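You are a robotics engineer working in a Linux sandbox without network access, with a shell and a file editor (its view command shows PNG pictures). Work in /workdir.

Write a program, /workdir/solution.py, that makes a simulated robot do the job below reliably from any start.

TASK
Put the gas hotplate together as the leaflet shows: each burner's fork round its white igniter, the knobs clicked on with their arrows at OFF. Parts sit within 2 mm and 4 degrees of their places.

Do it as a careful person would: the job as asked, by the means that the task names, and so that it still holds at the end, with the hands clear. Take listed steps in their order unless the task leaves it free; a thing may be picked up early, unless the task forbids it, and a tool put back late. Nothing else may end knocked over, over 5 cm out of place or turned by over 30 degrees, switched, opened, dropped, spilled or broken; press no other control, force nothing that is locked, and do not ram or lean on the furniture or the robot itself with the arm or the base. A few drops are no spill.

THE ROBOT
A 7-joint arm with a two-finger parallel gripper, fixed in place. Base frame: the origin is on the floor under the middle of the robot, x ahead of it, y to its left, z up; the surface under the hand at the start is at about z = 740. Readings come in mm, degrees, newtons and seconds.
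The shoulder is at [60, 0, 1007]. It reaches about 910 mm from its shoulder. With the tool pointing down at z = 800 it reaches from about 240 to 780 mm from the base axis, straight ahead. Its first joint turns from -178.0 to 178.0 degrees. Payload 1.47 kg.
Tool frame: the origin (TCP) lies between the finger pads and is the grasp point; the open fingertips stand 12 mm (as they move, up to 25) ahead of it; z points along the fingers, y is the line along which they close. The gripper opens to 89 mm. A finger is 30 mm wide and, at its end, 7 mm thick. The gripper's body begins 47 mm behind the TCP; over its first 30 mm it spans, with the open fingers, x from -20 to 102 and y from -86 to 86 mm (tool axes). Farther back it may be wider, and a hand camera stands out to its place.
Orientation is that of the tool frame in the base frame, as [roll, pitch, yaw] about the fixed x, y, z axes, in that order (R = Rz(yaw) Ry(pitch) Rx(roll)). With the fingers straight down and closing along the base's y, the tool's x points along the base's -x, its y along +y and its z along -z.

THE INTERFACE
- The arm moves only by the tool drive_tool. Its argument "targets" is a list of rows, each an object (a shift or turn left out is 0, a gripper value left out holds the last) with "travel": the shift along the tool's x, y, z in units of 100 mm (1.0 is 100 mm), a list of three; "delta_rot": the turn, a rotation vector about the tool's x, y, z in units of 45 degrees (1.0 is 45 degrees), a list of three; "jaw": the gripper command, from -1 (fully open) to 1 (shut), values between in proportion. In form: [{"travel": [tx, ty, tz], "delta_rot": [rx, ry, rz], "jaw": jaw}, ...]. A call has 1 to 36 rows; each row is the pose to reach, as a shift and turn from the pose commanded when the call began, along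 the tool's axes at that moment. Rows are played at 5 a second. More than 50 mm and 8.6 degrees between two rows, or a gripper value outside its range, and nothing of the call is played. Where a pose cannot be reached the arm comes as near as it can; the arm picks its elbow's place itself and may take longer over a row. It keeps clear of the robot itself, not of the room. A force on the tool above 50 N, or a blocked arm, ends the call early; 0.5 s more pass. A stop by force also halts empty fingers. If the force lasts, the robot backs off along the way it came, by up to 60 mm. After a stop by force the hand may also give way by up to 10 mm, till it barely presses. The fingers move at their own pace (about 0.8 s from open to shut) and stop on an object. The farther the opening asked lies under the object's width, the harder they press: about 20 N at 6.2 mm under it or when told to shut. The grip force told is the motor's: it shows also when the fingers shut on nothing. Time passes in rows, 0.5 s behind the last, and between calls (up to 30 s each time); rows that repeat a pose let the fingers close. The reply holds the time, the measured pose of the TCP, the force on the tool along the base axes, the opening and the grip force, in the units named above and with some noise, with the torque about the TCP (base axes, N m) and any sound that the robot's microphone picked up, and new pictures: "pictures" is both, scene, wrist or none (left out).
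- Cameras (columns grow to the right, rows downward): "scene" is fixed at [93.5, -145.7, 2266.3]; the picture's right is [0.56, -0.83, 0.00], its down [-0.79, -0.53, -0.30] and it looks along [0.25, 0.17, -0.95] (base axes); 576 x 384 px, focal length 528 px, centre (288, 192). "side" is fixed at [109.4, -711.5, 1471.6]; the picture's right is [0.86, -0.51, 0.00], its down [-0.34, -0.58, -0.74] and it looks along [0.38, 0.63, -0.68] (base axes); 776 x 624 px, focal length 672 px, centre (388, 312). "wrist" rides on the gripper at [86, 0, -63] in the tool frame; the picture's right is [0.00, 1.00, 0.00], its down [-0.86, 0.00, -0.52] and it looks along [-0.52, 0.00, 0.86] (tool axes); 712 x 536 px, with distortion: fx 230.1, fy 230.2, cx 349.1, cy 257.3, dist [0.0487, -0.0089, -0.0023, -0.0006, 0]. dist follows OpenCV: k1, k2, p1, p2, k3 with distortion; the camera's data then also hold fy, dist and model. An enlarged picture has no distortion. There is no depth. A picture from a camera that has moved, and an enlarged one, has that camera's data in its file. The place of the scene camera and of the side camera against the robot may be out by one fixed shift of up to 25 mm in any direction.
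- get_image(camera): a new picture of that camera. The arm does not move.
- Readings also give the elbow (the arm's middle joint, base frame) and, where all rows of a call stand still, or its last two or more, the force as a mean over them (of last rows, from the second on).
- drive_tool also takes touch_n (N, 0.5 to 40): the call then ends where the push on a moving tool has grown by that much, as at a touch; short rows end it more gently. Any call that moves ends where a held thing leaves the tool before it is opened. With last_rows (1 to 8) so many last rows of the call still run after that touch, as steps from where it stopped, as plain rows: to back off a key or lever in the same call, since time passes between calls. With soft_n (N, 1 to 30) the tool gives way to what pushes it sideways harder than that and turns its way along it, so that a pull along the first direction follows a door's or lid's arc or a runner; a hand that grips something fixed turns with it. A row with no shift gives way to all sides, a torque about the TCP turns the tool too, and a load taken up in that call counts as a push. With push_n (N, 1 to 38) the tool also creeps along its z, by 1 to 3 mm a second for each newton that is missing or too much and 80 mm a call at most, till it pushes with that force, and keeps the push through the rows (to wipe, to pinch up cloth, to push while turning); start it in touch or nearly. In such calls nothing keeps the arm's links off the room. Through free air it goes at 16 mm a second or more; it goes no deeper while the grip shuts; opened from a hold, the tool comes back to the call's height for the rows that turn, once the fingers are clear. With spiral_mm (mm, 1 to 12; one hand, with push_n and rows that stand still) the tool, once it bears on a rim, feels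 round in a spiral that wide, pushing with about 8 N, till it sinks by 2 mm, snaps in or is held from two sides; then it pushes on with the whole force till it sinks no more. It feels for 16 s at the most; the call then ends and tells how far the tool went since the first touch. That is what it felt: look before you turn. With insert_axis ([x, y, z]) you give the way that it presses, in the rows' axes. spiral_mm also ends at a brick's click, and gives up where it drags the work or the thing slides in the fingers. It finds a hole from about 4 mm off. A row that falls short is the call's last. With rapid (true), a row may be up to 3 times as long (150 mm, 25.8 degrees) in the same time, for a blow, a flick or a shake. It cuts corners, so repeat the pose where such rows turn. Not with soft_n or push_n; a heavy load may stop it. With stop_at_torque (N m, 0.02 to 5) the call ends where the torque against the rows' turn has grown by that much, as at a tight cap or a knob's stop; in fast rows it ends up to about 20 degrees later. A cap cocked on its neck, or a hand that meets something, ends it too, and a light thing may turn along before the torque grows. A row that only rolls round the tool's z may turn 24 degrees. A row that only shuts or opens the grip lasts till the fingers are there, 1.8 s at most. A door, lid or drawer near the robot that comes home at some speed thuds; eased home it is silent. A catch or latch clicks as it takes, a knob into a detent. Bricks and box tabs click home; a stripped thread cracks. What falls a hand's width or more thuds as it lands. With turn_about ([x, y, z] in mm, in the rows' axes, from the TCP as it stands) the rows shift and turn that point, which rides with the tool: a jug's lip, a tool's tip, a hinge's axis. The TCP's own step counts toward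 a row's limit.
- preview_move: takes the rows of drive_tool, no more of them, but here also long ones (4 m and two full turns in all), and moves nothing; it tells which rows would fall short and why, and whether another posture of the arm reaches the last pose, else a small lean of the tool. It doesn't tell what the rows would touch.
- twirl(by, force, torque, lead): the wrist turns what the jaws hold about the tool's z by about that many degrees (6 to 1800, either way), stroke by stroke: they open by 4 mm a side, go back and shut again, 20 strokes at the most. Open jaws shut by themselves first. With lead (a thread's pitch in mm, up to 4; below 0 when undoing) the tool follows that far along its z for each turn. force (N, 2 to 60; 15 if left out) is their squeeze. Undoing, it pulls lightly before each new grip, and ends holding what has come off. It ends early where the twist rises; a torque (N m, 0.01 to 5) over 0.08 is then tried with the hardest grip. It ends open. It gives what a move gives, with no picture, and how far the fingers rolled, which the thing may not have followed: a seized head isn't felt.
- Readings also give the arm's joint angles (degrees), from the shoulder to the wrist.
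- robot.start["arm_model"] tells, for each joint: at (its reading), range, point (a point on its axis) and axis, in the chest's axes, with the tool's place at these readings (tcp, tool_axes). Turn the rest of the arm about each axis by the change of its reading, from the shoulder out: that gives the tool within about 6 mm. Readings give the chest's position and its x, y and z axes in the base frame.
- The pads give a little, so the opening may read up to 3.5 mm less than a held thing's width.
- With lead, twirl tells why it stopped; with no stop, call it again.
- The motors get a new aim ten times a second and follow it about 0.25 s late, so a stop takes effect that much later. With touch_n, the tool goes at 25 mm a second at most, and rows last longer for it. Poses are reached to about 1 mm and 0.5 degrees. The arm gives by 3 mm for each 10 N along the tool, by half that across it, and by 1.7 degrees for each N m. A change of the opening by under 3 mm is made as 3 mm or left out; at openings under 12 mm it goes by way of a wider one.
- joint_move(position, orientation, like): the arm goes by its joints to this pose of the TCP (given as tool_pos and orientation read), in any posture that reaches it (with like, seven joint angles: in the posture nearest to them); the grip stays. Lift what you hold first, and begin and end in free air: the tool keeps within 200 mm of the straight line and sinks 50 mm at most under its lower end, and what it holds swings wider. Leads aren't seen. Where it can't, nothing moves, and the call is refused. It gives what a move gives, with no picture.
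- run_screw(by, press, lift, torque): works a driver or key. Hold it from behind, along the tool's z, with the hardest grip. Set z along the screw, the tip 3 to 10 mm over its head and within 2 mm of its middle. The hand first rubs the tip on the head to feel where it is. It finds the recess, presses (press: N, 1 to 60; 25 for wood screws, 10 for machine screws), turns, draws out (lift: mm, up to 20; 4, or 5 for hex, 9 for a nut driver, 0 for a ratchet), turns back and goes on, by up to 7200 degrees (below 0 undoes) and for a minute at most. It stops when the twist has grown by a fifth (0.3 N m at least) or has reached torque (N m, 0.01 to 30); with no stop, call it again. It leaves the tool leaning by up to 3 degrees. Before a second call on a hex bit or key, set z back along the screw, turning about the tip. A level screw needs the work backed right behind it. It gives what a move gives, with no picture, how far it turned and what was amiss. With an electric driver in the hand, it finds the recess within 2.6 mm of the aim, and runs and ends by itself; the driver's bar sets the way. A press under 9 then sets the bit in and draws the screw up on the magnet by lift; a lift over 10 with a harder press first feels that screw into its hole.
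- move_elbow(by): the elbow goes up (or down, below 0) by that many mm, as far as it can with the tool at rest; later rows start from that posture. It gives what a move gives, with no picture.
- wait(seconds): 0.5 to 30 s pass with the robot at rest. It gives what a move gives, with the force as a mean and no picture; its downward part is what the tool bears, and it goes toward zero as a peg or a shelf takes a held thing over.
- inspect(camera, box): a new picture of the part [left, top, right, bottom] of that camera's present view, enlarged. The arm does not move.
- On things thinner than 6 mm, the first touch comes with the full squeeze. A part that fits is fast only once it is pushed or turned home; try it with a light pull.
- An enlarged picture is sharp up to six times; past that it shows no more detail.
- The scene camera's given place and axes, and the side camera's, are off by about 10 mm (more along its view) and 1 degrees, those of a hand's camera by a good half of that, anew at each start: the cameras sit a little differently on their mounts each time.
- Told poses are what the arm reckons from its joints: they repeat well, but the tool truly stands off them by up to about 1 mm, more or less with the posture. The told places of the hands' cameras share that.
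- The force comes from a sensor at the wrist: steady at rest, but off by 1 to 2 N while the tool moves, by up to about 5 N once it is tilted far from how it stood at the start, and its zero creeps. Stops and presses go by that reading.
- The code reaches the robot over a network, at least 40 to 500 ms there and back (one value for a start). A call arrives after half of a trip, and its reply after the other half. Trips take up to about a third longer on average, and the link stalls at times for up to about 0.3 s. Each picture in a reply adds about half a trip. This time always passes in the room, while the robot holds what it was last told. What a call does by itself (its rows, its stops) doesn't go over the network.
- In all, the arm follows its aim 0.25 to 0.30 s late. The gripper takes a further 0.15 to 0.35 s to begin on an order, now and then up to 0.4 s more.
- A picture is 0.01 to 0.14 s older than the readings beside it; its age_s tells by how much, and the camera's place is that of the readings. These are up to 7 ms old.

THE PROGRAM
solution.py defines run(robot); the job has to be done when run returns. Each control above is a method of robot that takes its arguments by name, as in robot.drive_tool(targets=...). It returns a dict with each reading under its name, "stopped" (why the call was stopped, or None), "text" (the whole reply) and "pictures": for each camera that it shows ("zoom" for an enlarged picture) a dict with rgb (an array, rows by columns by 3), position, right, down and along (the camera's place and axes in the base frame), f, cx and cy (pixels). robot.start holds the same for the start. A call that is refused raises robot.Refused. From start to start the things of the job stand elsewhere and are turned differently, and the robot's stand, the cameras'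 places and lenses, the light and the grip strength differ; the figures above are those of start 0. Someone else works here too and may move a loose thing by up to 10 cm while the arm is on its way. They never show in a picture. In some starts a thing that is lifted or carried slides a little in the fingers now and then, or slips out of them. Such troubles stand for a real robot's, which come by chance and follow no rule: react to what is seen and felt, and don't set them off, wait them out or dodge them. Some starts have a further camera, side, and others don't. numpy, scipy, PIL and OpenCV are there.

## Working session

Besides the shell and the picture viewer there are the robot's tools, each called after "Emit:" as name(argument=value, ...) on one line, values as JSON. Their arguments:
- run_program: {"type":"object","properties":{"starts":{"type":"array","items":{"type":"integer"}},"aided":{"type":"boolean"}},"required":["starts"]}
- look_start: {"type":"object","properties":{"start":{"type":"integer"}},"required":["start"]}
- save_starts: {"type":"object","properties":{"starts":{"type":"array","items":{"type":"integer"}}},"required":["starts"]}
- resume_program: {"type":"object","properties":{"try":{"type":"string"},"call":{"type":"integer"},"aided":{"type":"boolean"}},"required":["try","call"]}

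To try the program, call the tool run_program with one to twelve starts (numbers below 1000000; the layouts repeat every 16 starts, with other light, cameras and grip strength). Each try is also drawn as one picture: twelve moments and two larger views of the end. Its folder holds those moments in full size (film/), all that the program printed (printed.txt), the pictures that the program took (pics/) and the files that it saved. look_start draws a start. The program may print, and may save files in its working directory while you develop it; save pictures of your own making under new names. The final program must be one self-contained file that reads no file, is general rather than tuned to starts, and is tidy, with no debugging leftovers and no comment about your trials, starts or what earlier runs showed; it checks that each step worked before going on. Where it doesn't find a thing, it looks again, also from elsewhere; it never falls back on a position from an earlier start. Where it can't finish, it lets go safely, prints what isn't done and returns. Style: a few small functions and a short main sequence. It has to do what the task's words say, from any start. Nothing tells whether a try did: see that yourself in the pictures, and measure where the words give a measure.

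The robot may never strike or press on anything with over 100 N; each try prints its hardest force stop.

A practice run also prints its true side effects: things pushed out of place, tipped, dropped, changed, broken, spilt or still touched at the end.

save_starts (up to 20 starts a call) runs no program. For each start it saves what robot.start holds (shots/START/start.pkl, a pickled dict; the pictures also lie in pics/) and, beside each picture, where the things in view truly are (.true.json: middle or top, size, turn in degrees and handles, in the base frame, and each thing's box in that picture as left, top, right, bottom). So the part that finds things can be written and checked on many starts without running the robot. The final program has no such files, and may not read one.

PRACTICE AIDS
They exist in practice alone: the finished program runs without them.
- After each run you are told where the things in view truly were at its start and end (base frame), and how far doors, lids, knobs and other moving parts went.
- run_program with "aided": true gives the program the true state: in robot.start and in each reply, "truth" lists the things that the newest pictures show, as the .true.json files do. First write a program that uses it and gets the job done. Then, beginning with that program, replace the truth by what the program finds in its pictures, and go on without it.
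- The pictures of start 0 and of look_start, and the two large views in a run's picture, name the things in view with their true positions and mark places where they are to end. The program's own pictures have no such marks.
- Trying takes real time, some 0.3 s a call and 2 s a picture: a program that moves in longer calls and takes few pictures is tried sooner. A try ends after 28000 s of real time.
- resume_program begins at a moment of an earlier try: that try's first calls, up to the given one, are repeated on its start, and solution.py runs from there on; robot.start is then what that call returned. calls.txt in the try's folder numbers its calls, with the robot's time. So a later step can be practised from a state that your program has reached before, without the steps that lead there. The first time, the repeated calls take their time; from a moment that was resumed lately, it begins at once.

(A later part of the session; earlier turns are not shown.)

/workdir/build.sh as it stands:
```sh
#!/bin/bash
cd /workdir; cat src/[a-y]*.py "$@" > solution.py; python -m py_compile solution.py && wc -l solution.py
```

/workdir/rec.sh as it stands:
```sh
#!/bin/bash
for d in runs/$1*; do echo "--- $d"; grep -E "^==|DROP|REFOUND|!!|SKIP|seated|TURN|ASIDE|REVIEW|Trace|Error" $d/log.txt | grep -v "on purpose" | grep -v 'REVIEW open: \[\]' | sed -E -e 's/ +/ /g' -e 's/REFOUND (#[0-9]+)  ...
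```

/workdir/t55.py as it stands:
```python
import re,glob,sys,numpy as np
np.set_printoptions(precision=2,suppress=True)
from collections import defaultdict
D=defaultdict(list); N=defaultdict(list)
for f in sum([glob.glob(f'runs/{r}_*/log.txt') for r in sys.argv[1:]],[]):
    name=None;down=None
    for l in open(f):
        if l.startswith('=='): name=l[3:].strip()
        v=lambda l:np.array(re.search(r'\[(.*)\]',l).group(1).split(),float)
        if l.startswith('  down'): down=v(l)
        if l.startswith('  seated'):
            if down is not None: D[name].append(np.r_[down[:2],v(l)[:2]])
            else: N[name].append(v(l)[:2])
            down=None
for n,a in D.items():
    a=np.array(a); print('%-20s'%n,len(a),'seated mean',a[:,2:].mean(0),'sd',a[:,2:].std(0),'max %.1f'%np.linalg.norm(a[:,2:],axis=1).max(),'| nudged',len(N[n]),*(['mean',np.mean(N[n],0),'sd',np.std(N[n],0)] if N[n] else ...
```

Emit:
run_program(starts=[273,274,275,276,277,278,279,280,281,282,283,284], aided=true)

```text
start 273: the program ran to its end; ended at 1114 s after 693 calls; force stops 0; side effects: none; picture: runs/037_start273/film.png
truly, at the start (base frame, mm): hotplate base middle [428.0, 54.0, 789.0], turned -89.0 degrees; large drip ring middle [409.0, 417.0, 747.0], turned -94.0 degrees; large burner body middle [698.0, 254.0, 756.0], turned -77.0 degrees; large flame ring middle [723.0, 119.0, 748.0], turned -89.0 degrees; black ring cap middle [734.0, -19.0, 747.0], turned -3.0 degrees; inner flame crown middle [432.0, 553.0, 750.0], turned -74.0 degrees; inner burner disc middle [316.0, 598.0, 747.0], turned 27.0 degrees; large grate middle [700.0, 552.0, 774.0], turned -155.0 degrees; small drip ring middle [337.0, -276.0, 747.0], turned -91.0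 degrees; small burner body middle [712.0, -134.0, 755.0], turned -66.0 degrees; small flame ring middle [715.0, -294.0, 748.0], turned -69.0 degrees; small burner disc middle [789.0, -393.0, 747.0], turned -169.0 degrees; small grate middle [539.0, -299.0, 774.0], turned -104.0 degrees; red gas knob middle [338.0, -448.0, 754.0], turned 173.0 degrees; red gas knob middle [476.0, -533.0, 754.0], turned 39.0 degrees; red gas knob middle [399.0, -471.0, 754.0], turned 15.0 degrees
truly, at the end (base frame, mm): hotplate base middle [428.0, 54.0, 789.0], turned -89.0 degrees; large drip ring middle [455.0, 164.0, 807.0], turned -124.0 degrees; large burner body middle [448.0, 164.0, 822.0], turned -90.0 degrees; large flame ring middle [454.0, 164.0, 834.0], turned -78.0 degrees; black ring cap middle [454.0, 163.0, 843.0], turned 27.0 degrees; inner flame crown middle [454.0, 165.0, 836.0], turned -113.0 degrees; inner burner disc middle [455.0, 164.0, 847.0], turned -21.0 degrees; large grate middle [454.0, 164.0, 834.0], turned -179.0 degrees; small drip ring middle [457.0, -70.0, 807.0], turned -56.0 degrees; small burner body middle [451.0, -71.0, 821.0], turned -89.0 degrees; small flame ring middle [457.0, -71.0, 834.0], turned -46.0 degrees; small burner disc middle [458.0, -70.0, 843.0], turned -178.0 degrees; small grate middle [457.0, -71.0, 834.0], turned -89.0 degrees; red gas knob middle [303.0, 212.0, 817.0], turned -89.0 degrees; red gas knob middle [306.0, -73.0, 817.0], turned -89.0 degrees; red gas knob middle [304.0, 112.0, 817.0], turned -89.0 degrees
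Trying again: the arm did not get to its goal: stopped in row 9: the held thing left the tool; the commanded pose is now the measured one
The hotplate is put together.

start 274: the program ran to its end; ended at 1235 s after 624 calls; force stops 0; side effects: none; picture: runs/037_start274/film.png
truly, at the start (base frame, mm): hotplate base middle [419.0, 110.0, 789.0], turned -89.0 degrees; large drip ring middle [457.0, 499.0, 747.0], turned -109.0 degrees; large burner body middle [706.0, 320.0, 756.0], turned -87.0 degrees; large flame ring middle [676.0, 198.0, 748.0], turned -98.0 degrees; black ring cap middle [686.0, -33.0, 747.0], turned -158.0 degrees; inner flame crown middle [408.0, 671.0, 750.0], turned -67.0 degrees; inner burner disc middle [301.0, 614.0, 747.0], turned -25.0 degrees; large grate middle [737.0, 534.0, 774.0], turned -121.0 degrees; small drip ring middle [348.0, -218.0, 747.0], turned -81.0 degrees; small burner body middle [723.0, -167.0, 755.0], turned -175.0 degrees; small flame ring middle [727.0, -333.0, 748.0], turned 114.0 degrees; small burner disc middle [515.0, -421.0, 747.0], turned 78.0 degrees; small grate middle [570.0, -232.0, 774.0], turned -87.0 degrees; red gas knob middle [311.0, -341.0, 754.0], turned -103.0 degrees; red gas knob middle [418.0, -437.0, 754.0], turned 29.0 degrees; red gas knob middle [429.0, -347.0, 754.0], turned 104.0 degrees
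truly, at the end (base frame, mm): hotplate base middle [419.0, 110.0, 789.0], turned -89.0 degrees; large drip ring middle [444.0, 220.0, 807.0], turned -126.0 degrees; large burner body middle [438.0, 221.0, 822.0], turned -90.0 degrees; large flame ring middle [444.0, 221.0, 834.0], turned -87.0 degrees; black ring cap middle [443.0, 221.0, 843.0], turned -127.0 degrees; inner flame crown middle [444.0, 220.0, 836.0], turned -153.0 degrees; inner burner disc middle [443.0, 221.0, 847.0], turned -54.0 degrees; large grate middle [444.0, 221.0, 834.0], turned -179.0 degrees; small drip ring middle [449.0, -14.0, 807.0], turned -39.0 degrees; small burner body middle [443.0, -14.0, 821.0], turned -88.0 degrees; small flame ring middle [450.0, -14.0, 834.0], turned 166.0 degrees; small burner disc middle [450.0, -14.0, 843.0], turned 120.0 degrees; small grate middle [450.0, -14.0, 834.0], turned -89.0 degrees; red gas knob middle [298.0, -18.0, 817.0], turned -89.0 degrees; red gas knob middle [294.0, 167.0, 817.0], turned -89.0 degrees; red gas knob middle [292.0, 267.0, 817.0], turned -89.0 degrees
Trying again: the fingers did not close on the inner flame crown
Trying again: the arm did not get to its goal: stopped in row 7: the held thing left the tool; the commanded pose is now the measured one
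The hotplate is put together.

start 275: the program ran to its end; ended at 1006 s after 567 calls; force stops 0; side effects: none; picture: runs/037_start275/film.png
truly, at the start (base frame, mm): hotplate base middle [436.0, 80.0, 789.0], turned -91.0 degrees; large drip ring middle [375.0, 462.0, 747.0], turned -120.0 degrees; large burner body middle [699.0, 301.0, 756.0], turned -67.0 degrees; large flame ring middle [687.0, 102.0, 748.0], turned -89.0 degrees; black ring cap middle [695.0, -30.0, 747.0], turned -85.0 degrees; inner flame crown middle [431.0, 628.0, 750.0], turned 170.0 degrees; inner burner disc middle [304.0, 662.0, 747.0], turned 22.0 degrees; large grate middle [648.0, 533.0, 774.0], turned -65.0 degrees; small drip ring middle [445.0, -269.0, 747.0], turned -91.0 degrees; small burner body middle [652.0, -290.0, 755.0], turned -97.0 degrees; small flame ring middle [751.0, -386.0, 748.0], turned 16.0 degrees; small burner disc middle [807.0, -119.0, 747.0], turned 161.0 degrees; small grate middle [589.0, -460.0, 774.0], turned -98.0 degrees; red gas knob middle [348.0, -395.0, 754.0], turned 71.0 degrees; red gas knob middle [356.0, -485.0, 754.0], turned 45.0 degrees; red gas knob middle [439.0, -383.0, 754.0], turned -42.0 degrees
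truly, at the end (base frame, mm): hotplate base middle [436.0, 80.0, 789.0], turned -91.0 degrees; large drip ring middle [465.0, 189.0, 807.0], turned -141.0 degrees; large burner body middle [459.0, 189.0, 822.0], turned -92.0 degrees; large flame ring middle [465.0, 190.0, 834.0], turned -70.0 degrees; black ring cap middle [465.0, 190.0, 843.0], turned -56.0 degrees; inner flame crown middle [465.0, 189.0, 836.0], turned 140.0 degrees; inner burner disc middle [465.0, 189.0, 847.0], turned -20.0 degrees; large grate middle [465.0, 189.0, 834.0], turned -91.0 degrees; small drip ring middle [461.0, -45.0, 807.0], turned -57.0 degrees; small burner body middle [455.0, -46.0, 821.0], turned -90.0 degrees; small flame ring middle [461.0, -46.0, 834.0], turned 65.0 degrees; small burner disc middle [462.0, -46.0, 843.0], turned 150.0 degrees; small grate middle [461.0, -45.0, 834.0], turned -91.0 degrees; red gas knob middle [315.0, 242.0, 817.0], turned -91.0 degrees; red gas knob middle [310.0, -43.0, 817.0], turned -91.0 degrees; red gas knob middle [313.0, 142.0, 817.0], turned -91.0 degrees
Trying again: the arm did not get to its goal: stopped in row 7: the held thing left the tool; the commanded pose is now the measured one
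The hotplate is put together.

start 276: the program ran to its end; ended at 869 s after 526 calls; force stops 0; side effects: none; picture: runs/037_start276/film.png
truly, at the start (base frame, mm): hotplate base middle [440.0, 85.0, 789.0], turned -91.0 degrees; large drip ring middle [378.0, 445.0, 747.0], turned -77.0 degrees; large burner body middle [695.0, 252.0, 756.0], turned -65.0 degrees; large flame ring middle [701.0, 114.0, 748.0], turned -87.0 degrees; black ring cap middle [720.0, -60.0, 747.0], turned 88.0 degrees; inner flame crown middle [422.0, 663.0, 750.0], turned 89.0 degrees; inner burner disc middle [393.0, 590.0, 747.0], turned -91.0 degrees; large grate middle [672.0, 486.0, 774.0], turned -133.0 degrees; small drip ring middle [364.0, -250.0, 747.0], turned -108.0 degrees; small burner body middle [722.0, -280.0, 755.0], turned -34.0 degrees; small flame ring middle [804.0, -185.0, 748.0], turned -61.0 degrees; small burner disc middle [710.0, -411.0, 747.0], turned -5.0 degrees; small grate middle [558.0, -265.0, 774.0], turned -97.0 degrees; red gas knob middle [350.0, -390.0, 754.0], turned -178.0 degrees; red gas knob middle [377.0, -516.0, 754.0], turned 49.0 degrees; red gas knob middle [456.0, -444.0, 754.0], turned -26.0 degrees
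truly, at the end (base frame, mm): hotplate base middle [440.0, 85.0, 789.0], turned -91.0 degrees; large drip ring middle [468.0, 193.0, 807.0], turned -97.0 degrees; large burner body middle [462.0, 195.0, 822.0], turned -89.0 degrees; large flame ring middle [468.0, 194.0, 834.0], turned -77.0 degrees; black ring cap middle [468.0, 195.0, 843.0], turned 117.0 degrees; inner flame crown middle [468.0, 195.0, 836.0], turned 78.0 degrees; inner burner disc middle [468.0, 195.0, 847.0], turned -122.0 degrees; large grate middle [468.0, 194.0, 834.0], turned 179.0 degrees; small drip ring middle [466.0, -41.0, 807.0], turned -70.0 degrees; small burner body middle [460.0, -40.0, 821.0], turned -91.0 degrees; small flame ring middle [466.0, -40.0, 834.0], turned -92.0 degrees; small burner disc middle [466.0, -40.0, 843.0], turned -16.0 degrees; small grate middle [466.0, -41.0, 834.0], turned -90.0 degrees; red gas knob middle [315.0, -39.0, 817.0], turned -90.0 degrees; red gas knob middle [317.0, 146.0, 817.0], turned -91.0 degrees; red gas knob middle [318.0, 246.0, 817.0], turned -91.0 degrees
The hotplate is put together.

start 277: the program ran to its end; ended at 986 s after 537 calls; force stops 0; side effects: none; picture: runs/037_start277/film.png
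truly, at the start (base frame, mm): hotplate base middle [418.0, 79.0, 789.0], turned -92.0 degrees; large drip ring middle [365.0, 453.0, 747.0], turned 178.0 degrees; large burner body middle [699.0, 203.0, 756.0], turned -169.0 degrees; large flame ring middle [696.0, 52.0, 748.0], turned -100.0 degrees; black ring cap middle [718.0, -73.0, 747.0], turned -179.0 degrees; inner flame crown middle [451.0, 594.0, 750.0], turned 125.0 degrees; inner burner disc middle [328.0, 622.0, 747.0], turned -24.0 degrees; large grate middle [630.0, 487.0, 774.0], turned 118.0 degrees; small drip ring middle [382.0, -284.0, 747.0], turned -22.0 degrees; small burner body middle [847.0, -240.0, 755.0], turned 153.0 degrees; small flame ring middle [771.0, -371.0, 748.0], turned 70.0 degrees; small burner disc middle [638.0, -205.0, 747.0], turned 98.0 degrees; small grate middle [602.0, -396.0, 774.0], turned 57.0 degrees; red gas knob middle [309.0, -459.0, 754.0], turned 91.0 degrees; red gas knob middle [421.0, -513.0, 754.0], turned -165.0 degrees; red gas knob middle [372.0, -428.0, 754.0], turned 56.0 degrees
truly, at the end (base frame, mm): hotplate base middle [418.0, 79.0, 789.0], turned -92.0 degrees; large drip ring middle [449.0, 188.0, 807.0], turned 147.0 degrees; large burner body middle [443.0, 189.0, 822.0], turned -92.0 degrees; large flame ring middle [449.0, 189.0, 834.0], turned -82.0 degrees; black ring cap middle [449.0, 188.0, 843.0], turned -149.0 degrees; inner flame crown middle [449.0, 189.0, 836.0], turned 92.0 degrees; inner burner disc middle [449.0, 188.0, 847.0], turned -65.0 degrees; large grate middle [449.0, 189.0, 834.0], turned 88.0 degrees; small drip ring middle [442.0, -46.0, 807.0], turned 6.0 degrees; small burner body middle [437.0, -46.0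, 821.0], turned -92.0 degrees; small flame ring middle [442.0, -46.0, 834.0], turned 57.0 degrees; small burner disc middle [443.0, -46.0, 843.0], turned 107.0 degrees; small grate middle [443.0, -46.0, 834.0], turned 88.0 degrees; red gas knob middle [291.0, -42.0, 817.0], turned -92.0 degrees; red gas knob middle [296.0, 142.0, 817.0], turned -91.0 degrees; red gas knob middle [299.0, 242.0, 817.0], turned -91.0 degrees
The hotplate is put together.

start 278: the program ran to its end; ended at 825 s after 581 calls; force stops 0; side effects: none; picture: runs/037_start278/film.png
truly, at the start (base frame, mm): hotplate base middle [425.0, 22.0, 789.0], turned -88.0 degrees; large drip ring middle [360.0, 376.0, 747.0], turned -91.0 degrees; large burner body middle [724.0, 208.0, 756.0], turned 118.0 degrees; large flame ring middle [669.0, 71.0, 748.0], turned -91.0 degrees; black ring cap middle [725.0, -76.0, 747.0], turned -125.0 degrees; inner flame crown middle [535.0, 560.0, 750.0], turned 15.0 degrees; inner burner disc middle [384.0, 575.0, 747.0], turned 157.0 degrees; large grate middle [634.0, 405.0, 774.0], turned -175.0 degrees; small drip ring middle [328.0, -322.0, 747.0], turned -102.0 degrees; small burner body middle [677.0, -252.0, 755.0], turned -111.0 degrees; small flame ring middle [458.0, -306.0, 748.0], turned -13.0 degrees; small burner disc middle [823.0, -329.0, 747.0], turned -126.0 degrees; small grate middle [614.0, -469.0, 774.0], turned -1.0 degrees; red gas knob middle [364.0, -458.0, 754.0], turned -37.0 degrees; red gas knob middle [385.0, -525.0, 754.0], turned -46.0 degrees; red gas knob middle [451.0, -439.0, 754.0], turned -115.0 degrees
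truly, at the end (base frame, mm): hotplate base middle [425.0, 22.0, 789.0], turned -88.0 degrees; large drip ring middle [449.0, 132.0, 807.0], turned -119.0 degrees; large burner body middle [443.0, 133.0, 822.0], turned -89.0 degrees; large flame ring middle [449.0, 133.0, 834.0], turned -79.0 degrees; black ring cap middle [450.0, 133.0, 843.0], turned -103.0 degrees; inner flame crown middle [449.0, 134.0, 836.0], turned 7.0 degrees; inner burner disc middle [449.0, 133.0, 847.0], turned 120.0 degrees; large grate middle [449.0, 133.0, 834.0], turned -178.0 degrees; small drip ring middle [456.0, -101.0, 807.0], turned -71.0 degrees; small burner body middle [450.0, -102.0, 821.0], turned -88.0 degrees; small flame ring middle [456.0, -102.0, 834.0], turned 9.0 degrees; small burner disc middle [456.0, -102.0, 843.0], turned -164.0 degrees; small grate middle [457.0, -102.0, 834.0], turned 1.0 degrees; red gas knob middle [300.0, 79.0, 817.0], turned -89.0 degrees; red gas knob middle [305.0, -106.0, 817.0], turned -88.0 degrees; red gas knob middle [297.0, 179.0, 817.0], turned -88.0 degrees
Trying again: the robot refused a move: it found no way there; nothing moved
The hotplate is put together.

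start 279: the program ran to its end; ended at 1164 s after 617 calls; force stops 0; side effects: none; picture: runs/037_start279/film.png
truly, at the start (base frame, mm): hotplate base middle [445.0, 70.0, 789.0], turned -90.0 degrees; large drip ring middle [387.0, 418.0, 747.0], turned -88.0 degrees; large burner body middle [719.0, 216.0, 756.0], turned -72.0 degrees; large flame ring middle [715.0, 71.0, 748.0], turned -176.0 degrees; black ring cap middle [745.0, -53.0, 747.0], turned -86.0 degrees; inner flame crown middle [323.0, 631.0, 750.0], turned 63.0 degrees; inner burner disc middle [437.0, 578.0, 747.0], turned -140.0 degrees; large grate middle [679.0, 541.0, 774.0], turned 68.0 degrees; small drip ring middle [360.0, -275.0, 747.0], turned -1.0 degrees; small burner body middle [712.0, -168.0, 755.0], turned 96.0 degrees; small flame ring middle [856.0, -231.0, 748.0], turned -48.0 degrees; small burner disc middle [720.0, -312.0, 747.0], turned 151.0 degrees; small grate middle [562.0, -332.0, 774.0], turned -84.0 degrees; red gas knob middle [436.0, -524.0, 754.0], turned 40.0 degrees; red gas knob middle [351.0, -467.0, 754.0], turned 25.0 degrees; red gas knob middle [498.0, -508.0, 754.0], turned -31.0 degrees
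truly, at the end (base frame, mm): hotplate base middle [445.0, 70.0, 789.0], turned -90.0 degrees; large drip ring middle [473.0, 180.0, 807.0], turned -118.0 degrees; large burner body middle [467.0, 180.0, 822.0], turned -91.0 degrees; large flame ring middle [473.0, 180.0, 834.0], turned -156.0 degrees; black ring cap middle [473.0, 181.0, 843.0], turned -77.0 degrees; inner flame crown middle [473.0, 180.0, 836.0], turned 12.0 degrees; inner burner disc middle [473.0, 180.0, 847.0], turned -161.0 degrees; large grate middle [473.0, 181.0, 834.0], turned 0.0 degrees; small drip ring middle [473.0, -54.0, 807.0], turned 30.0 degrees; small burner body middle [467.0, -55.0, 821.0], turned -90.0 degrees; small flame ring middle [473.0, -55.0, 834.0], turned 11.0 degrees; small burner disc middle [473.0, -54.0, 843.0], turned 171.0 degrees; small grate middle [473.0, -55.0, 834.0], turned -90.0 degrees; red gas knob middle [322.0, -55.0, 817.0], turned -90.0 degrees; red gas knob middle [322.0, 230.0, 817.0], turned -90.0 degrees; red gas knob middle [322.0, 130.0, 817.0], turned -90.0 degrees
Trying again: the arm did not get to its goal: stopped in row 7: the held thing left the tool; the commanded pose is now the measured one
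Trying again: the arm did not get to its goal: stopped in row 6: the held thing left the tool; the commanded pose is now the measured one
The hotplate is put together.

start 280: the program ran to its end; ended at 821 s after 483 calls; force stops 0; side effects: none; picture: runs/037_start280/film.png
truly, at the start (base frame, mm): hotplate base middle [421.0, 23.0, 789.0], turned -92.0 degrees; large drip ring middle [400.0, 424.0, 747.0], turned 22.0 degrees; large burner body middle [735.0, 212.0, 756.0], turned -82.0 degrees; large flame ring middle [678.0, 77.0, 748.0], turned -96.0 degrees; black ring cap middle [748.0, -57.0, 747.0], turned -95.0 degrees; inner flame crown middle [375.0, 588.0, 750.0], turned 161.0 degrees; inner burner disc middle [298.0, 590.0, 747.0], turned 171.0 degrees; large grate middle [657.0, 398.0, 774.0], turned 96.0 degrees; small drip ring middle [375.0, -317.0, 747.0], turned -1.0 degrees; small burner body middle [677.0, -211.0, 755.0], turned -113.0 degrees; small flame ring middle [829.0, -216.0, 748.0], turned 140.0 degrees; small burner disc middle [725.0, -315.0, 747.0], turned -113.0 degrees; small grate middle [581.0, -483.0, 774.0], turned -90.0 degrees; red gas knob middle [348.0, -471.0, 754.0], turned 179.0 degrees; red gas knob middle [459.0, -527.0, 754.0], turned -159.0 degrees; red gas knob middle [499.0, -352.0, 754.0], turned 18.0 degrees
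truly, at the end (base frame, mm): hotplate base middle [421.0, 23.0, 789.0], turned -92.0 degrees; large drip ring middle [452.0, 131.0, 807.0], turned -9.0 degrees; large burner body middle [446.0, 132.0, 822.0], turned -93.0 degrees; large flame ring middle [452.0, 132.0, 834.0], turned -78.0 degrees; black ring cap middle [452.0, 132.0, 843.0], turned -86.0 degrees; inner flame crown middle [453.0, 131.0, 836.0], turned 118.0 degrees; inner burner disc middle [452.0, 132.0, 847.0], turned 120.0 degrees; large grate middle [452.0, 132.0, 834.0], turned 88.0 degrees; small drip ring middle [445.0, -103.0, 807.0], turned 27.0 degrees; small burner body middle [439.0, -103.0, 821.0], turned -92.0 degrees; small flame ring middle [445.0, -103.0, 834.0], turned 108.0 degrees; small burner disc middle [446.0, -103.0, 843.0], turned -84.0 degrees; small grate middle [446.0, -104.0, 834.0], turned -92.0 degrees; red gas knob middle [300.0, 86.0, 817.0], turned -92.0 degrees; red gas knob middle [303.0, 186.0, 817.0], turned -92.0 degrees; red gas knob middle [294.0, -99.0, 817.0], turned -92.0 degrees
The hotplate is put together.

start 281: the program ran to its end; ended at 914 s after 638 calls; force stops 0; side effects: none; picture: runs/037_start281/film.png
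truly, at the start (base frame, mm): hotplate base middle [445.0, 70.0, 789.0], turned -90.0 degrees; large drip ring middle [352.0, 416.0, 747.0], turned -82.0 degrees; large burner body middle [720.0, 271.0, 756.0], turned -15.0 degrees; large flame ring middle [690.0, 126.0, 748.0], turned -82.0 degrees; black ring cap middle [709.0, -16.0, 747.0], turned -151.0 degrees; inner flame crown middle [440.0, 592.0, 750.0], turned -121.0 degrees; inner burner disc middle [340.0, 660.0, 747.0], turned -62.0 degrees; large grate middle [734.0, 475.0, 774.0], turned -98.0 degrees; small drip ring middle [342.0, -268.0, 747.0], turned -82.0 degrees; small burner body middle [746.0, -226.0, 755.0], turned 145.0 degrees; small flame ring middle [853.0, -227.0, 748.0], turned -143.0 degrees; small burner disc middle [691.0, -417.0, 747.0], turned -90.0 degrees; small grate middle [542.0, -275.0, 774.0], turned -87.0 degrees; red gas knob middle [385.0, -390.0, 754.0], turned -90.0 degrees; red gas knob middle [323.0, -495.0, 754.0], turned 162.0 degrees; red gas knob middle [420.0, -513.0, 754.0], turned 130.0 degrees
truly, at the end (base frame, mm): hotplate base middle [445.0, 70.0, 789.0], turned -90.0 degrees; large drip ring middle [473.0, 179.0, 807.0], turned -112.0 degrees; large burner body middle [467.0, 180.0, 822.0], turned -90.0 degrees; large flame ring middle [473.0, 180.0, 834.0], turned -72.0 degrees; black ring cap middle [473.0, 179.0, 843.0], turned -121.0 degrees; inner flame crown middle [473.0, 179.0, 836.0], turned 166.0 degrees; inner burner disc middle [473.0, 179.0, 847.0], turned -111.0 degrees; large grate middle [472.0, 180.0, 834.0], turned -180.0 degrees; small drip ring middle [472.0, -55.0, 807.0], turned -51.0 degrees; small burner body middle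 [467.0, -54.0, 821.0], turned -90.0 degrees; small flame ring middle [473.0, -54.0, 834.0], turned 165.0 degrees; small burner disc middle [473.0, -55.0, 843.0], turned -50.0 degrees; small grate middle [473.0, -55.0, 834.0], turned -90.0 degrees; red gas knob middle [322.0, 230.0, 817.0], turned -90.0 degrees; red gas knob middle [322.0, -55.0, 817.0], turned -90.0 degrees; red gas knob middle [322.0, 130.0, 817.0], turned -90.0 degrees
Trying again: the arm did not get to its goal: stopped in row 10: the held thing left the tool; the commanded pose is now the measured one
Trying again: the arm did not get to its goal: stopped in row 9: the held thing left the tool; the commanded pose is now the measured one
The hotplate is put together.

start 282: the program ran to its end; ended at 1074 s after 614 calls; force stops 0; side effects: none; picture: runs/037_start282/film.png
truly, at the start (base frame, mm): hotplate base middle [445.0, 70.0, 789.0], turned -90.0 degrees; large drip ring middle [362.0, 451.0, 747.0], turned 104.0 degrees; large burner body middle [721.0, 265.0, 756.0], turned -51.0 degrees; large flame ring middle [711.0, 101.0, 748.0], turned -86.0 degrees; black ring cap middle [698.0, -44.0, 747.0], turned -80.0 degrees; inner flame crown middle [415.0, 654.0, 750.0], turned -40.0 degrees; inner burner disc middle [523.0, 340.0, 747.0], turned 57.0 degrees; large grate middle [698.0, 489.0, 774.0], turned 18.0 degrees; small drip ring middle [352.0, -270.0, 747.0], turned -89.0 degrees; small burner body middle [684.0, -166.0, 755.0], turned -34.0 degrees; small flame ring middle [755.0, -267.0, 748.0], turned 80.0 degrees; small burner disc middle [796.0, -414.0, 747.0], turned -62.0 degrees; small grate middle [561.0, -343.0, 774.0], turned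 126.0 degrees; red gas knob middle [311.0, -458.0, 754.0], turned -2.0 degrees; red gas knob middle [286.0, -402.0, 754.0], turned 132.0 degrees; red gas knob middle [405.0, -509.0, 754.0], turned -133.0 degrees
truly, at the end (base frame, mm): hotplate base middle [445.0, 70.0, 789.0], turned -90.0 degrees; large drip ring middle [474.0, 180.0, 807.0], turned 64.0 degrees; large burner body middle [467.0, 180.0, 822.0], turned -90.0 degrees; large flame ring middle [473.0, 179.0, 834.0], turned -66.0 degrees; black ring cap middle [472.0, 180.0, 843.0], turned -51.0 degrees; inner flame crown middle [473.0, 179.0, 836.0], turned -60.0 degrees; inner burner disc middle [473.0, 180.0, 847.0], turned -3.0 degrees; large grate middle [473.0, 180.0, 834.0], turned 0.0 degrees; small drip ring middle [473.0, -55.0, 807.0], turned -60.0 degrees; small burner body middle [466.0, -55.0, 821.0], turned -91.0 degrees; small flame ring middle [473.0, -55.0, 834.0], turned 70.0 degrees; small burner disc middle [473.0, -54.0, 843.0], turned -69.0 degrees; small grate middle [473.0, -55.0, 834.0], turned 180.0 degrees; red gas knob middle [322.0, -55.0, 817.0], turned -90.0 degrees; red gas knob middle [322.0, 230.0, 817.0], turned -90.0 degrees; red gas knob middle [322.0, 130.0, 817.0], turned -90.0 degrees
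Trying again: the arm did not get to its goal: out of reach
The hotplate is put together.

start 283: the program ran to its end; ended at 1438 s after 763 calls; force stops 0; side effects: none; picture: runs/037_start283/film.png
truly, at the start (base frame, mm): hotplate base middle [446.0, -30.0, 789.0], turned -90.0 degrees; large drip ring middle [310.0, 346.0, 747.0], turned -86.0 degrees; large burner body middle [719.0, 179.0, 756.0], turned -78.0 degrees; large flame ring middle [699.0, 33.0, 748.0], turned -84.0 degrees; black ring cap middle [693.0, -134.0, 747.0], turned -111.0 degrees; inner flame crown middle [300.0, 489.0, 750.0], turned -115.0 degrees; inner burner disc middle [523.0, 254.0, 747.0], turned 71.0 degrees; large grate middle [587.0, 426.0, 774.0], turned 10.0 degrees; small drip ring middle [357.0, -378.0, 747.0], turned -72.0 degrees; small burner body middle [696.0, -260.0, 755.0], turned -95.0 degrees; small flame ring middle [799.0, -424.0, 748.0], turned 83.0 degrees; small burner disc middle [710.0, -396.0, 747.0], turned 162.0 degrees; small grate middle [547.0, -373.0, 774.0], turned 90.0 degrees; red gas knob middle [374.0, -516.0, 754.0], turned 95.0 degrees; red gas knob middle [526.0, -497.0, 754.0], turned 22.0 degrees; red gas knob middle [437.0, -567.0, 754.0], turned -127.0 degrees
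truly, at the end (base frame, mm): hotplate base middle [446.0, -30.0, 789.0], turned -90.0 degrees; large drip ring middle [474.0, 80.0, 807.0], turned -126.0 degrees; large burner body middle [467.0, 81.0, 822.0], turned -91.0 degrees; large flame ring middle [472.0, 80.0, 834.0], turned -74.0 degrees; black ring cap middle [473.0, 80.0, 843.0], turned -81.0 degrees; inner flame crown middle [473.0, 80.0, 836.0], turned -165.0 degrees; inner burner disc middle [473.0, 80.0, 847.0], turned 11.0 degrees; large grate middle [473.0, 80.0, 834.0], turned 0.0 degrees; small drip ring middle [472.0, -155.0, 807.0], turned -42.0 degrees; small burner body middle [467.0, -155.0, 821.0], turned -90.0 degrees; small flame ring middle [473.0, -155.0, 834.0], turned 96.0 degrees; small burner disc middle [472.0, -155.0, 843.0], turned -162.0 degrees; small grate middle [473.0, -155.0, 834.0], turned 90.0 degrees; red gas knob middle [322.0, 130.0, 817.0], turned -90.0 degrees; red gas knob middle [322.0, -155.0, 817.0], turned -90.0 degrees; red gas knob middle [322.0, 30.0, 817.0], turned -90.0 degrees
Trying again: the fingers did not close on the small burner body
Trying again: the small flame ring is not where it should be
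Trying again: the arm did not get to its goal: stopped in row 5: the held thing left the tool; the commanded pose is now the measured one
Trying again: the arm did not get to its goal: stopped in row 6: the held thing left the tool; the commanded pose is now the measured one
The hotplate is put together.

start 284: the program ran to its end; ended at 760 s after 469 calls; force stops 0; side effects: none; picture: runs/037_start284/film.png
truly, at the start (base frame, mm): hotplate base middle [428.0, 57.0, 789.0], turned -87.0 degrees; large drip ring middle [391.0, 428.0, 747.0], turned -70.0 degrees; large burner body middle [693.0, 252.0, 756.0], turned -90.0 degrees; large flame ring middle [692.0, 108.0, 748.0], turned -172.0 degrees; black ring cap middle [673.0, -19.0, 747.0], turned -91.0 degrees; inner flame crown middle [407.0, 588.0, 750.0], turned -172.0 degrees; inner burner disc middle [338.0, 591.0, 747.0], turned -149.0 degrees; large grate middle [680.0, 478.0, 774.0], turned 21.0 degrees; small drip ring middle [392.0, -266.0, 747.0], turned 1.0 degrees; small burner body middle [723.0, -134.0, 755.0], turned 76.0 degrees; small flame ring middle [618.0, -480.0, 748.0], turned 97.0 degrees; small burner disc middle [822.0, -283.0, 747.0], turned 119.0 degrees; small grate middle [625.0, -292.0, 774.0], turned -96.0 degrees; red gas knob middle [276.0, -507.0, 754.0], turned -20.0 degrees; red gas knob middle [354.0, -427.0, 754.0], turned -75.0 degrees; red gas knob middle [431.0, -443.0, 754.0], turned 28.0 degrees
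truly, at the end (base frame, mm): hotplate base middle [428.0, 57.0, 789.0], turned -87.0 degrees; large drip ring middle [449.0, 168.0, 807.0], turned -96.0 degrees; large burner body middle [443.0, 168.0, 822.0], turned -88.0 degrees; large flame ring middle [449.0, 168.0, 834.0], turned -149.0 degrees; black ring cap middle [448.0, 169.0, 843.0], turned -57.0 degrees; inner flame crown middle [449.0, 168.0, 836.0], turned 148.0 degrees; inner burner disc middle [449.0, 169.0, 847.0], turned 173.0 degrees; large grate middle [449.0, 168.0, 834.0], turned 3.0 degrees; small drip ring middle [462.0, -66.0, 807.0], turned 33.0 degrees; small burner body middle [456.0, -66.0, 821.0], turned -86.0 degrees; small flame ring middle [462.0, -65.0, 834.0], turned 149.0 degrees; small burner disc middle [463.0, -65.0, 843.0], turned 73.0 degrees; small grate middle [463.0, -66.0, 834.0], turned -87.0 degrees; red gas knob middle [312.0, -75.0, 817.0], turned -86.0 degrees; red gas knob middle [295.0, 209.0, 817.0], turned -87.0 degrees; red gas knob middle [301.0, 110.0, 817.0], turned -87.0 degrees
The hotplate is put together.
```

```bash
cd /workdir; export OMP_NUM_THREADS=1 OPENBLAS_NUM_THREADS=1; python3 t48.py 037 | cut -c1-150; python3 t49.py 037 | cut -c1-150; python3 t58.py 037 | cut -c1-90; python3 t55.py 037 | cut -c1-130; ./rec.sh 037 400
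```

```text
037_start273 yaw  0.06 [-0.9  0.1 -0.9  0.3]  worst 1.4 small burner disc, 1.2 inner flame crown
037_start274 yaw  0.15 [-0.4 -0.4 -0.4  0.2]  worst 1.1 inner burner disc, 1.1 black ring cap
037_start275 yaw  0.04 [-0.5 -0.3 -0.5 -0.1]  worst 1.1 small burner disc, 0.6 small burner body
037_start276 yaw -0.03 [ 0.2 -0.3  0.2 -0.4]  worst 1.6 large drip ring, 0.7 large grate
037_start277 yaw  0.08 [-0.8  0.1 -0.8  0.4]  worst 1.3 small grate, 1.3 small burner disc
037_start278 yaw  0.06 [0.1 0.1 0.1 0.3]  worst 1.2 small grate, 1.1 inner flame crown
037_start279 yaw  0.05 [-0.2 -0.1 -0.2  0.1]  worst 1.0 small drip ring, 1.0 small burner disc
037_start280 yaw  0.03 [-0.4  0.1 -0.4  0.2]  worst 1.2 small grate, 1.0 small burner disc
037_start281 yaw  0.04 [0.2 0.1 0.2 0.2]  worst 1.1 small burner body, 1.0 small flame ring
037_start282 yaw  0.02 [-0.3  0.1 -0.3  0.2]  worst 1.1 large drip ring, 1.0 small burner disc
037_start283 yaw -0.09 [-0.3 -0.1 -0.3 -0.5]  worst 1.1 small drip ring, 1.1 small burner disc
037_start284 yaw -0.02 [-0.2 -0.  -0.2 -0.1]  worst 1.3 small flame ring, 1.1 small burner disc
large drip ring      meas-true mean [-0.28 -0.28] sd [0.38 0.3 ]  belief mean [ 0.17 -0.06] rms 0.49 true rms 0.85
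small drip ring      meas-true mean [0.05 0.08] sd [0.32 0.35]  belief mean [-0.36 -0.12] rms 0.50 true rms 0.79
large burner body    meas-true mean [0.12 0.18] sd [0.4 0.4]  belief mean [-0.12  0.2 ] rms 0.47 true rms 0.55
small burner body    meas-true mean [ 0.32 -0.19] sd [0.39 0.58]  belief mean [ 0.06 -0.17] rms 0.57 true rms 0.66
inner flame crown    meas-true mean [0.02 0.  ] sd [0.72 0.58]  belief mean [0.04 0.06] rms 0.38 true rms 0.80
large flame ring     meas-true mean [-0.17  0.13] sd [0.41 0.37]  belief mean [-0.23  0.02] rms 0.45 true rms 0.67
small flame ring     meas-true mean [ 0.05 -0.43] sd [0.45 0.45]  belief mean [-0.28 -0.37] rms 0.63 true rms 0.67
inner burner disc    meas-true mean [0.21 0.12] sd [0.3 0.4]  belief mean [0.15 0.1 ] rms 0.44 true rms 0.61
black ring cap       meas-true mean [0.08 0.18] sd [0.25 0.33]  belief mean [-0.06 -0.02] rms 0.51 true rms 0.78
small burner disc    meas-true mean [ 0.26 -0.12] sd [0.24 0.33]  belief mean [-0.23  0.27] rms 0.69 true rms 1.01
large grate          meas-true mean [-0.1   0.13] sd [0.33 0.42]  belief mean [-0.25  0.01] rms 0.52 true rms 0.64
small grate          meas-true mean [ 0.16 -0.05] sd [0.33 0.38]  belief mean [0.09 0.34] rms 0.50 true rms 0.74
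large systematic sd [0.2  0.27] scatter [0.35 0.36] largest [0.29 0.36 0.38 0.39 0.4  0.42 0.43 0.52]
small systematic sd [0.21 0.29] scatter [0.28 0.28] largest [0.34 0.36 0.44 0.45 0.5  0.51 0.51 0.52]
large drip ring    12 plate [0.02 0.04] [0.43 0.34] tool [-0.06  0.03] [0.28 0.46] roll -1
small drip ring    12 plate [-0.18 -0.04] [0.24 0.35] tool [-0.11 -0.16] [0.28 0.3 ] roll 
large burner body  12 plate [-0.11  0.19] [0.32 0.26] tool [ 0.24 -0.04] [0.25 0.31] roll 
small burner body  12 plate [ 0.05 -0.19] [0.35 0.4 ] tool [0.09 0.13] [0.4  0.37] roll 7+
inner flame crown  12 plate [-0.03  0.11] [0.2 0.4] tool [0.1  0.02] [0.37 0.26] roll 2+-1
large flame ring   12 plate [-0.28  0.09] [0.36 0.23] tool [ 0.21 -0.22] [0.26 0.32] roll 
small flame ring   12 plate [-0.3  -0.42] [0.43 0.32] tool [-0.56 -0.15] [0.3  0.35] roll 
inner burner disc  12 plate [ 0.1  -0.11] [0.3  0.42] tool [-0.13  0.03] [0.43 0.29] roll 
black ring cap     12 plate [-0.08 -0.04] [0.35 0.3 ] tool [ 0.01 -0.09] [0.3  0.35] roll 
small burner disc  12 plate [-0.32  0.  ] [0.44 0.44] tool [-0.14 -0.25] [0.5  0.41] roll 
large grate        12 plate [-0.22 -0.08] [0.27 0.47] tool [-0.08 -0.22] [0.47 0.27] roll 
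small grate        12 plate [0.07 0.25] [0.25 0.47] tool [0.25 0.07] [0.47 0.25] roll 10+-
red gas knob       12 plate [-0.01  0.07] [0.04 0.06] tool [ 0.03 -0.01] [0.09 0.04] roll 
red gas knob       12 plate [0.01 0.13] [0.08 0.07] tool [ 0.11 -0.02] [0.09 0.07] roll -1
red gas knob       12 plate [0.01 0.12] [0.07 0.04] tool [0.12 0.01] [0.04 0.07] roll 15+-
large drip ring      12 seated mean [-0.01 -0.08] sd [0.5  0.23] max 1.2 | nudged 2 mean [0.15 0.6 ] sd [0.05 0.1 ]
small drip ring      13 seated mean [0.01 0.32] sd [0.29 0.26] max 0.9 | nudged 0
large burner body    12 seated mean [-0.12  0.18] sd [0.3  0.25] max 0.6 | nudged 0
small burner body    12 seated mean [ 0.04 -0.19] sd [0.35 0.4 ] max 0.9 | nudged 0
inner flame crown    12 seated mean [0.01 0.02] sd [0.31 0.28] max 0.8 | nudged 0
large flame ring     12 seated mean [0.07 0.22] sd [0.22 0.35] max 0.7 | nudged 0
small flame ring     12 seated mean [-0.41  0.32] sd [0.37 0.37] max 1.1 | nudged 2 mean [-0.3  0.3] sd [0.1 0. ]
inner burner disc    12 seated mean [ 0.03 -0.07] sd [0.36 0.39] max 0.8 | nudged 11 mean [ 0.21 -0.04] sd [0.28 0.2 ]
black ring cap       12 seated mean [-0.03  0.1 ] sd [0.31 0.35] max 0.9 | nudged 0
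small burner disc    12 seated mean [0.06 0.22] sd [0.52 0.39] max 1.3 | nudged 1 mean [0.3 0.4] sd [0. 0.]
large grate          12 seated mean [-0.02  0.28] sd [0.45 0.3 ] max 1.2 | nudged 1 mean [-0.2  0.3] sd [0. 0.]
small grate          12 seated mean [ 0.17 -0.24] sd [0.2  0.48] max 1.1 | nudged 1 mean [0.1 0.1] sd [0. 0.]
red gas knob         35 seated mean [0.   0.11] sd [0.06 0.06] max 0.2 | nudged 0
--- runs/037_start273

 small flame ring!! travel @ 9 slip F#99(643,-213,767) [0.1 0.4 0. ] tilt 90/90 R[small flame ring] T 35 roll 57 A tool 60 roll 70 part lean 0 drop 6 F#141(432,552,740) [-0.3 -0.3 0.5] tilt 0/0 R[small flame ring] OK
 small burner disc BAD [-1.1 0.7 -0. 0.1 -0.4 -0. ] OK R[inner burner disc]
--- runs/037_start274

 inner flame crown!! pick_up the fingers did not close on crown F#65(491,697,740) [0.3 0.1 0.5] tilt 0/0 R[inner flame crown] OK
 inner burner disc!! travel @ 7 slip F#129(304,567,740) [-0.4 -0.3 -0. ] tilt 0/0 R[inner burner disc] OK
 small burner disc OK R[inner burner disc]
 large grate BAD [-1.2 0.1 0.3 0. -0. 0. ] OK
--- runs/037_start275

 small drip ring!! travel @ 7 slip F#42(445,-225,740) [-0.2 0.8 -0. ] tilt 0/0 R[small drip ring] OK
 small burner disc OK R[inner burner disc]
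 small grate BAD [ 0.3 1.1 0.1 -0.1 0. 0. ] OK
--- runs/037_start276

 small drip ring BAD [-0.1 0.8 0. -3. -1.6 0. ] OK
 small burner disc OK R[inner burner disc]
--- runs/037_start277

 small flame ring BAD [-0.2 1. 0. -0.3 0.2 -0. ] OK
 small burner disc OK R[inner burner disc]
--- runs/037_start278

 small burner disc OK R[inner burner disc]
 inner burner disc!! untwist the robot refused a move: it found no way there; nothing moved F#155(449,134,840) [0.6 0.4 0.6] tilt 1/0 R[inner burner disc] OK
--- runs/037_start279

 inner burner disc!! travel @ 7 slip F#86(439,532,740) [0.1 0.4 0. ] tilt 0/0 R[inner burner disc]!! travel @ 6 slip F#134(437,528,740) [-0.1 -0.2 0. ] tilt 0/0 R[inner burner disc] OK
 small burner disc OK R[inner burner disc]
--- runs/037_start280

 small burner disc OK R[inner burner disc]
--- runs/037_start281

 inner flame crown!! travel @ 10 slip F#59(463,470,740) [-0.2 -0.2 0.5] tilt 0/0 R[inner flame crown] OK
 small burner disc OK R[inner burner disc]
 large grate!! travel @ 9 slip F#227(578,403,759) [ 0.1 -0. 0.3] tilt 11/11 R[large grate] OK
--- runs/037_start282

 small flame ring BAD [-1.1 -0. -0. 0.3 -0.1 -0. ] OK
 small burner disc OK R[large drip ring, inner burner disc]
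 red gas knob!! travel out of reach F#250(322,-54,803) [0. 0.1 0. ] tilt 0/0 R[red gas knob]
--- runs/037_start283

 large drip ring BAD [-1.2 0.2 0.9 0.1 -0.7 -0. ] OK
 small burner body!! pick_up the fingers did not close on body F#68(721,-332,740) [-0.7 0. -0.3] tilt 0/0 R[small burner body] OK
 small flame ring!! best_fit is not where it should be F#132(753,-287,740) [-0.2 -0.6 0.7] tilt 0/0 R[small flame ring] OK
 small burner disc!! travel @ 5 slip A tool 26 roll -64 part lean 0 drop -0 F#225(706,-397,740) [-0.8 -0.4 0.2] tilt 0/0 R[small burner disc] OK
 red gas knob!! travel @ 6 slip F#335(482,-480,740) [-0.2 -0. -0.2] tilt 0/0 R[red gas knob] OK
--- runs/037_start284

 small burner disc OK R[inner burner disc]
```

```bash
cd /workdir; grep -B7 -A8 "no way there" runs/037_start278/log.txt | cut -c1-230; echo; grep -B6 -A5 "out of reach" runs/037_start282/log.txt | cut -c1-330 | head -30
```

```text
  fit review small drip ring #130 q0.60 s2 d[ 0.1 -0.1  0.1  0.1  0.1  0. ] ERR [ 0.4 -0.2  0.5] tilt 0/0 [ 456.4 -101.2  800.5]
   . travel 14  89 ok [432.6, -96.0, 973.9] e [ 0.6 -0.3  0.3] F [-0.1, -0.7, -0.1] w 88.8 G 0.1 J [ 108   28 -129  132   23   68  -19]   t 427.0
  anchor q0.84 [ 0.3  0.2 -0.3 -0. ]
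  fit review small burner disc #135 q0.88 s2 d[ 0.   0.1 -0.4  0.1 -0.1  0. ] ERR [0.2 0.1 0.2] tilt 0/0 [ 456.3 -101.9  836.2]
  REVIEW open: ['inner burner disc']
== inner burner disc
   . travel 9  None ok [466.2, -104.8, 1067.0] e [-0.5 -0.1  0. ] F [-0.3, -0.5, 0.0] w 88.8 G 0.1 J [ 102   21 -127  112   17   81  -14]   t 430.4
!! untwist the robot refused a move: it found no way there; nothing moved
   . let_go 3  95.8 ok [466.2, -104.8, 1067.0] e [-0.4 -0.1  0. ] F [-0.3, -0.4, -0.1] w 88.8 G 0.0 J [ 102   21 -127  112   17   81  -14]   t 431.6
   . let_go 8  None ok [466.7, -105.2, 1127.1] e [ 0.1 -0.6  0.1] F [-0.1, -0.3, 0.0] w 88.8 G 0.1 J [ 101   19 -128  101   15   91  -13]   t 433.8
   . travel 8  None ok [466.4, -104.3, 1067.3] e [-0.3  0.5  0.3] F [-0.4, -0.7, 0.3] w 88.8 G 0.2 J [ 103   21 -128  112   16   82  -14]   t 436.1
  untwist [-21. -12.   6. 113.   1.  79.  -1.] None
   . travel 15  89 ok [410.8, 131.9, 970.2] e [1.3 0.1 0.1] F [-0.2, -0.5, 0.0] w 88.8 G 0.1 J [-11 -21  29 135  11  64  51]   t 443.1
   . travel 17  89 ok [415.8, -103.2, 970.4] e [-0.4 -0.   0.3] F [-0.3, -0.4, 0.1] w 88.8 G 0.0 J [ -9 -19  -7 136  -2  64 -58]   t 448.0
  hotplate [449.5 132.9 800.1  -0.   -0.  -88.4] [('0.80', array([ 0. ,  0.2, -0. ])), ('0.80', array([ 0.1,  0.2, -0. ]))]
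   . travel 17  89 ok [432.3, 152.3, 972.5] e [ 0.2  0.1 -0.1] F [-0.1, -0.5, -0.1] w 88.8 G 0.0 J [-11 -15  30 130   9  64  61]   t 454.1

   . carry_to 3 {'touch_n': 8} None ok [322.7, -54.9, 859.8] e [ 0.2  0.  -0. ] F [-0.1, -0.4, -0.1] w 12.0 G 28.3 J [ 126   42 -135  163   36   56  -40]   t 885.7
   . carry_to 10 {'touch_n': 4} None NO [323.0, -55.2, 845.7] e [ 0.5 -0.3  5.9] F [-0.5, -0.3, 1.0] w 12.0 G 27.9 J [ 126   40 -133  164   37   52  -40] @ 9 TOUCH  t 888.4
  down [ 0.4  0.6  1.9  0.2 -0.1  0.1]
   . press_home 12 {'touch_n': 30} None NO [322.7, -55.1, 844.4] e [-0.3  0.1 22.7] F [-3.2, 0.3, 4.9] w 12.0 G 28.1 J [ 125   40 -132  164   37   52  -40] @ 7 TOUCH {'heard': 'snap'} t 890.6
   . let_go 3  19.0 ok [322.7, -55.1, 844.4] e [0. 0. 0.] F [0.0, -0.3, -0.1] w 18.9 G 0.1 J [ 125   40 -132  164   37   52  -40]   t 892.9
   . let_go 8  None ok [322.9, -55.6, 904.4] e [ 0.2 -0.2  0. ] F [0.1, -0.4, -0.4] w 18.9 G 0.0 J [ 125   48 -140  158   32   66  -40]   t 895.6
   . travel 7  89 NO [322.9, -55.6, 904.3] e [ 25.4  -5.9 -42.1] F [0.2, -0.4, -0.4] w 88.8 G 0.0 J [ 125   48 -140  158   32   66  -40]  {'out of reach, approached as far as the arm can': "row 3 (row 3: the arm would meet the robot's body; short by 24.0 mm and 6.0 degrees)"} t 898.0
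!! travel the arm did not get to its goal: out of reach
   . let_go 3  95.8 ok [322.9, -55.6, 904.3] e [0. 0. 0.] F [0.1, -0.4, -0.4] w 88.8 G 0.1 J [ 125   48 -140  158   32   66  -40]   t 899.5
   . let_go 8  None NO [322.9, -55.6, 904.3] e [ -0.    0.3 -60. ] F [0.2, -0.4, -0.4] w 88.8 G 0.0 J [ 125   48 -140  158   32   66  -40]  {'out of reach, approached as far as the arm can': "row 1 (row 1: the arm would meet the robot's body; short by 10.0 mm and 0.0 degrees)"} t 900.5
   . travel 13  None ok [471.2, -88.0, 1066.9] e [ 0.3 -1.1 -0.1] F [-0.2, -0.4, -0.3] w 88.8 G 0.0 J [ 106   20 -128  112   16   81  -26]   t 904.0
  untwist [-19. -12.   7. 113.   1.  79.  -1.] None
   . travel 16  89 ok [432.4, 180.1, 970.1] e [-0.6 -0.1  0.1] F [0.0, -0.4, -0.1] w 88.8 G 0.2 J [ -7 -12  31 128   7  63  54]   t 911.7
   . travel 17  89 ok [433.0, -54.9, 969.5] e [ 0.  -0.1 -0.4] F [-0.3, -0.4, -0.1] w 88.8 G 0.0 J [ -9 -18   0 134   0  63 -60]   t 919.5
  hotplate [473.  180.2 800.    0.    0.  -90. ] [('0.62', array([ 0.1, -0.1,  0. ])), ('0.46', array([-0.1,  2. , -0.4]))]
```

```bash
cd /workdir; ./build.sh; cp -r src src_v27; python3 -c "import solution"; wc -l solution.py; awk 'length>120' solution.py | wc -l; grep -nE "truth|open\(|pickle|import " solution.py; python3 -m pyflakes solution.py 2>&1 | head; tail -110 solution.py | head -30
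```

```text
1591 solution.py
1591 solution.py
0
7:from contextlib import suppress
8:from dataclasses import dataclass
9:from functools import cached_property
11:import cv2
12:import numpy as np
13:from numpy.linalg import inv, norm
14:from scipy.spatial.transform import Rotation
python3.13: No module named pyflakes

def is_seated(job, part):
    """A part is held to less than the allowed 2 mm while it is still easy to better."""
    if part.is_knob:
        return part.clicked and job.is_within(part, 3, 3)
    grated = not part.is_grate and any(other.done and other.is_grate for other in job.parts)
    return job.is_within(part, np.clip(1 + 0.15 * (part.shifts + part.done), 1.45 * grated, 2), 3)


def is_covered(job, part):
    return np.mean(depth_in(job.heights(2, [part]), apply(part.pose, part.face_points)) > 2) > 0.3


def review(job):
    """Looks whether the parts that show on the hotplate are still on their seats."""
    for part in sorted(job.parts, key=lambda part: part.seat[1::-1]):
        if part.done and not is_covered(job, part):
            try:
                measure_seated(job, part)
            except Trouble:
                part.lost = True
            part.done = not part.lost and is_seated(job, part)


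def in_the_way(job, part):
    """The later parts that have to come off before a part can be brought on to its seat."""
    if part.lost:
        return []
    later = [other for other in job.parts[job.parts.index(part) + 1:] if other.pose is not None]
    if job.is_within(part, 4, 12) and not is_covered(job, part):
```

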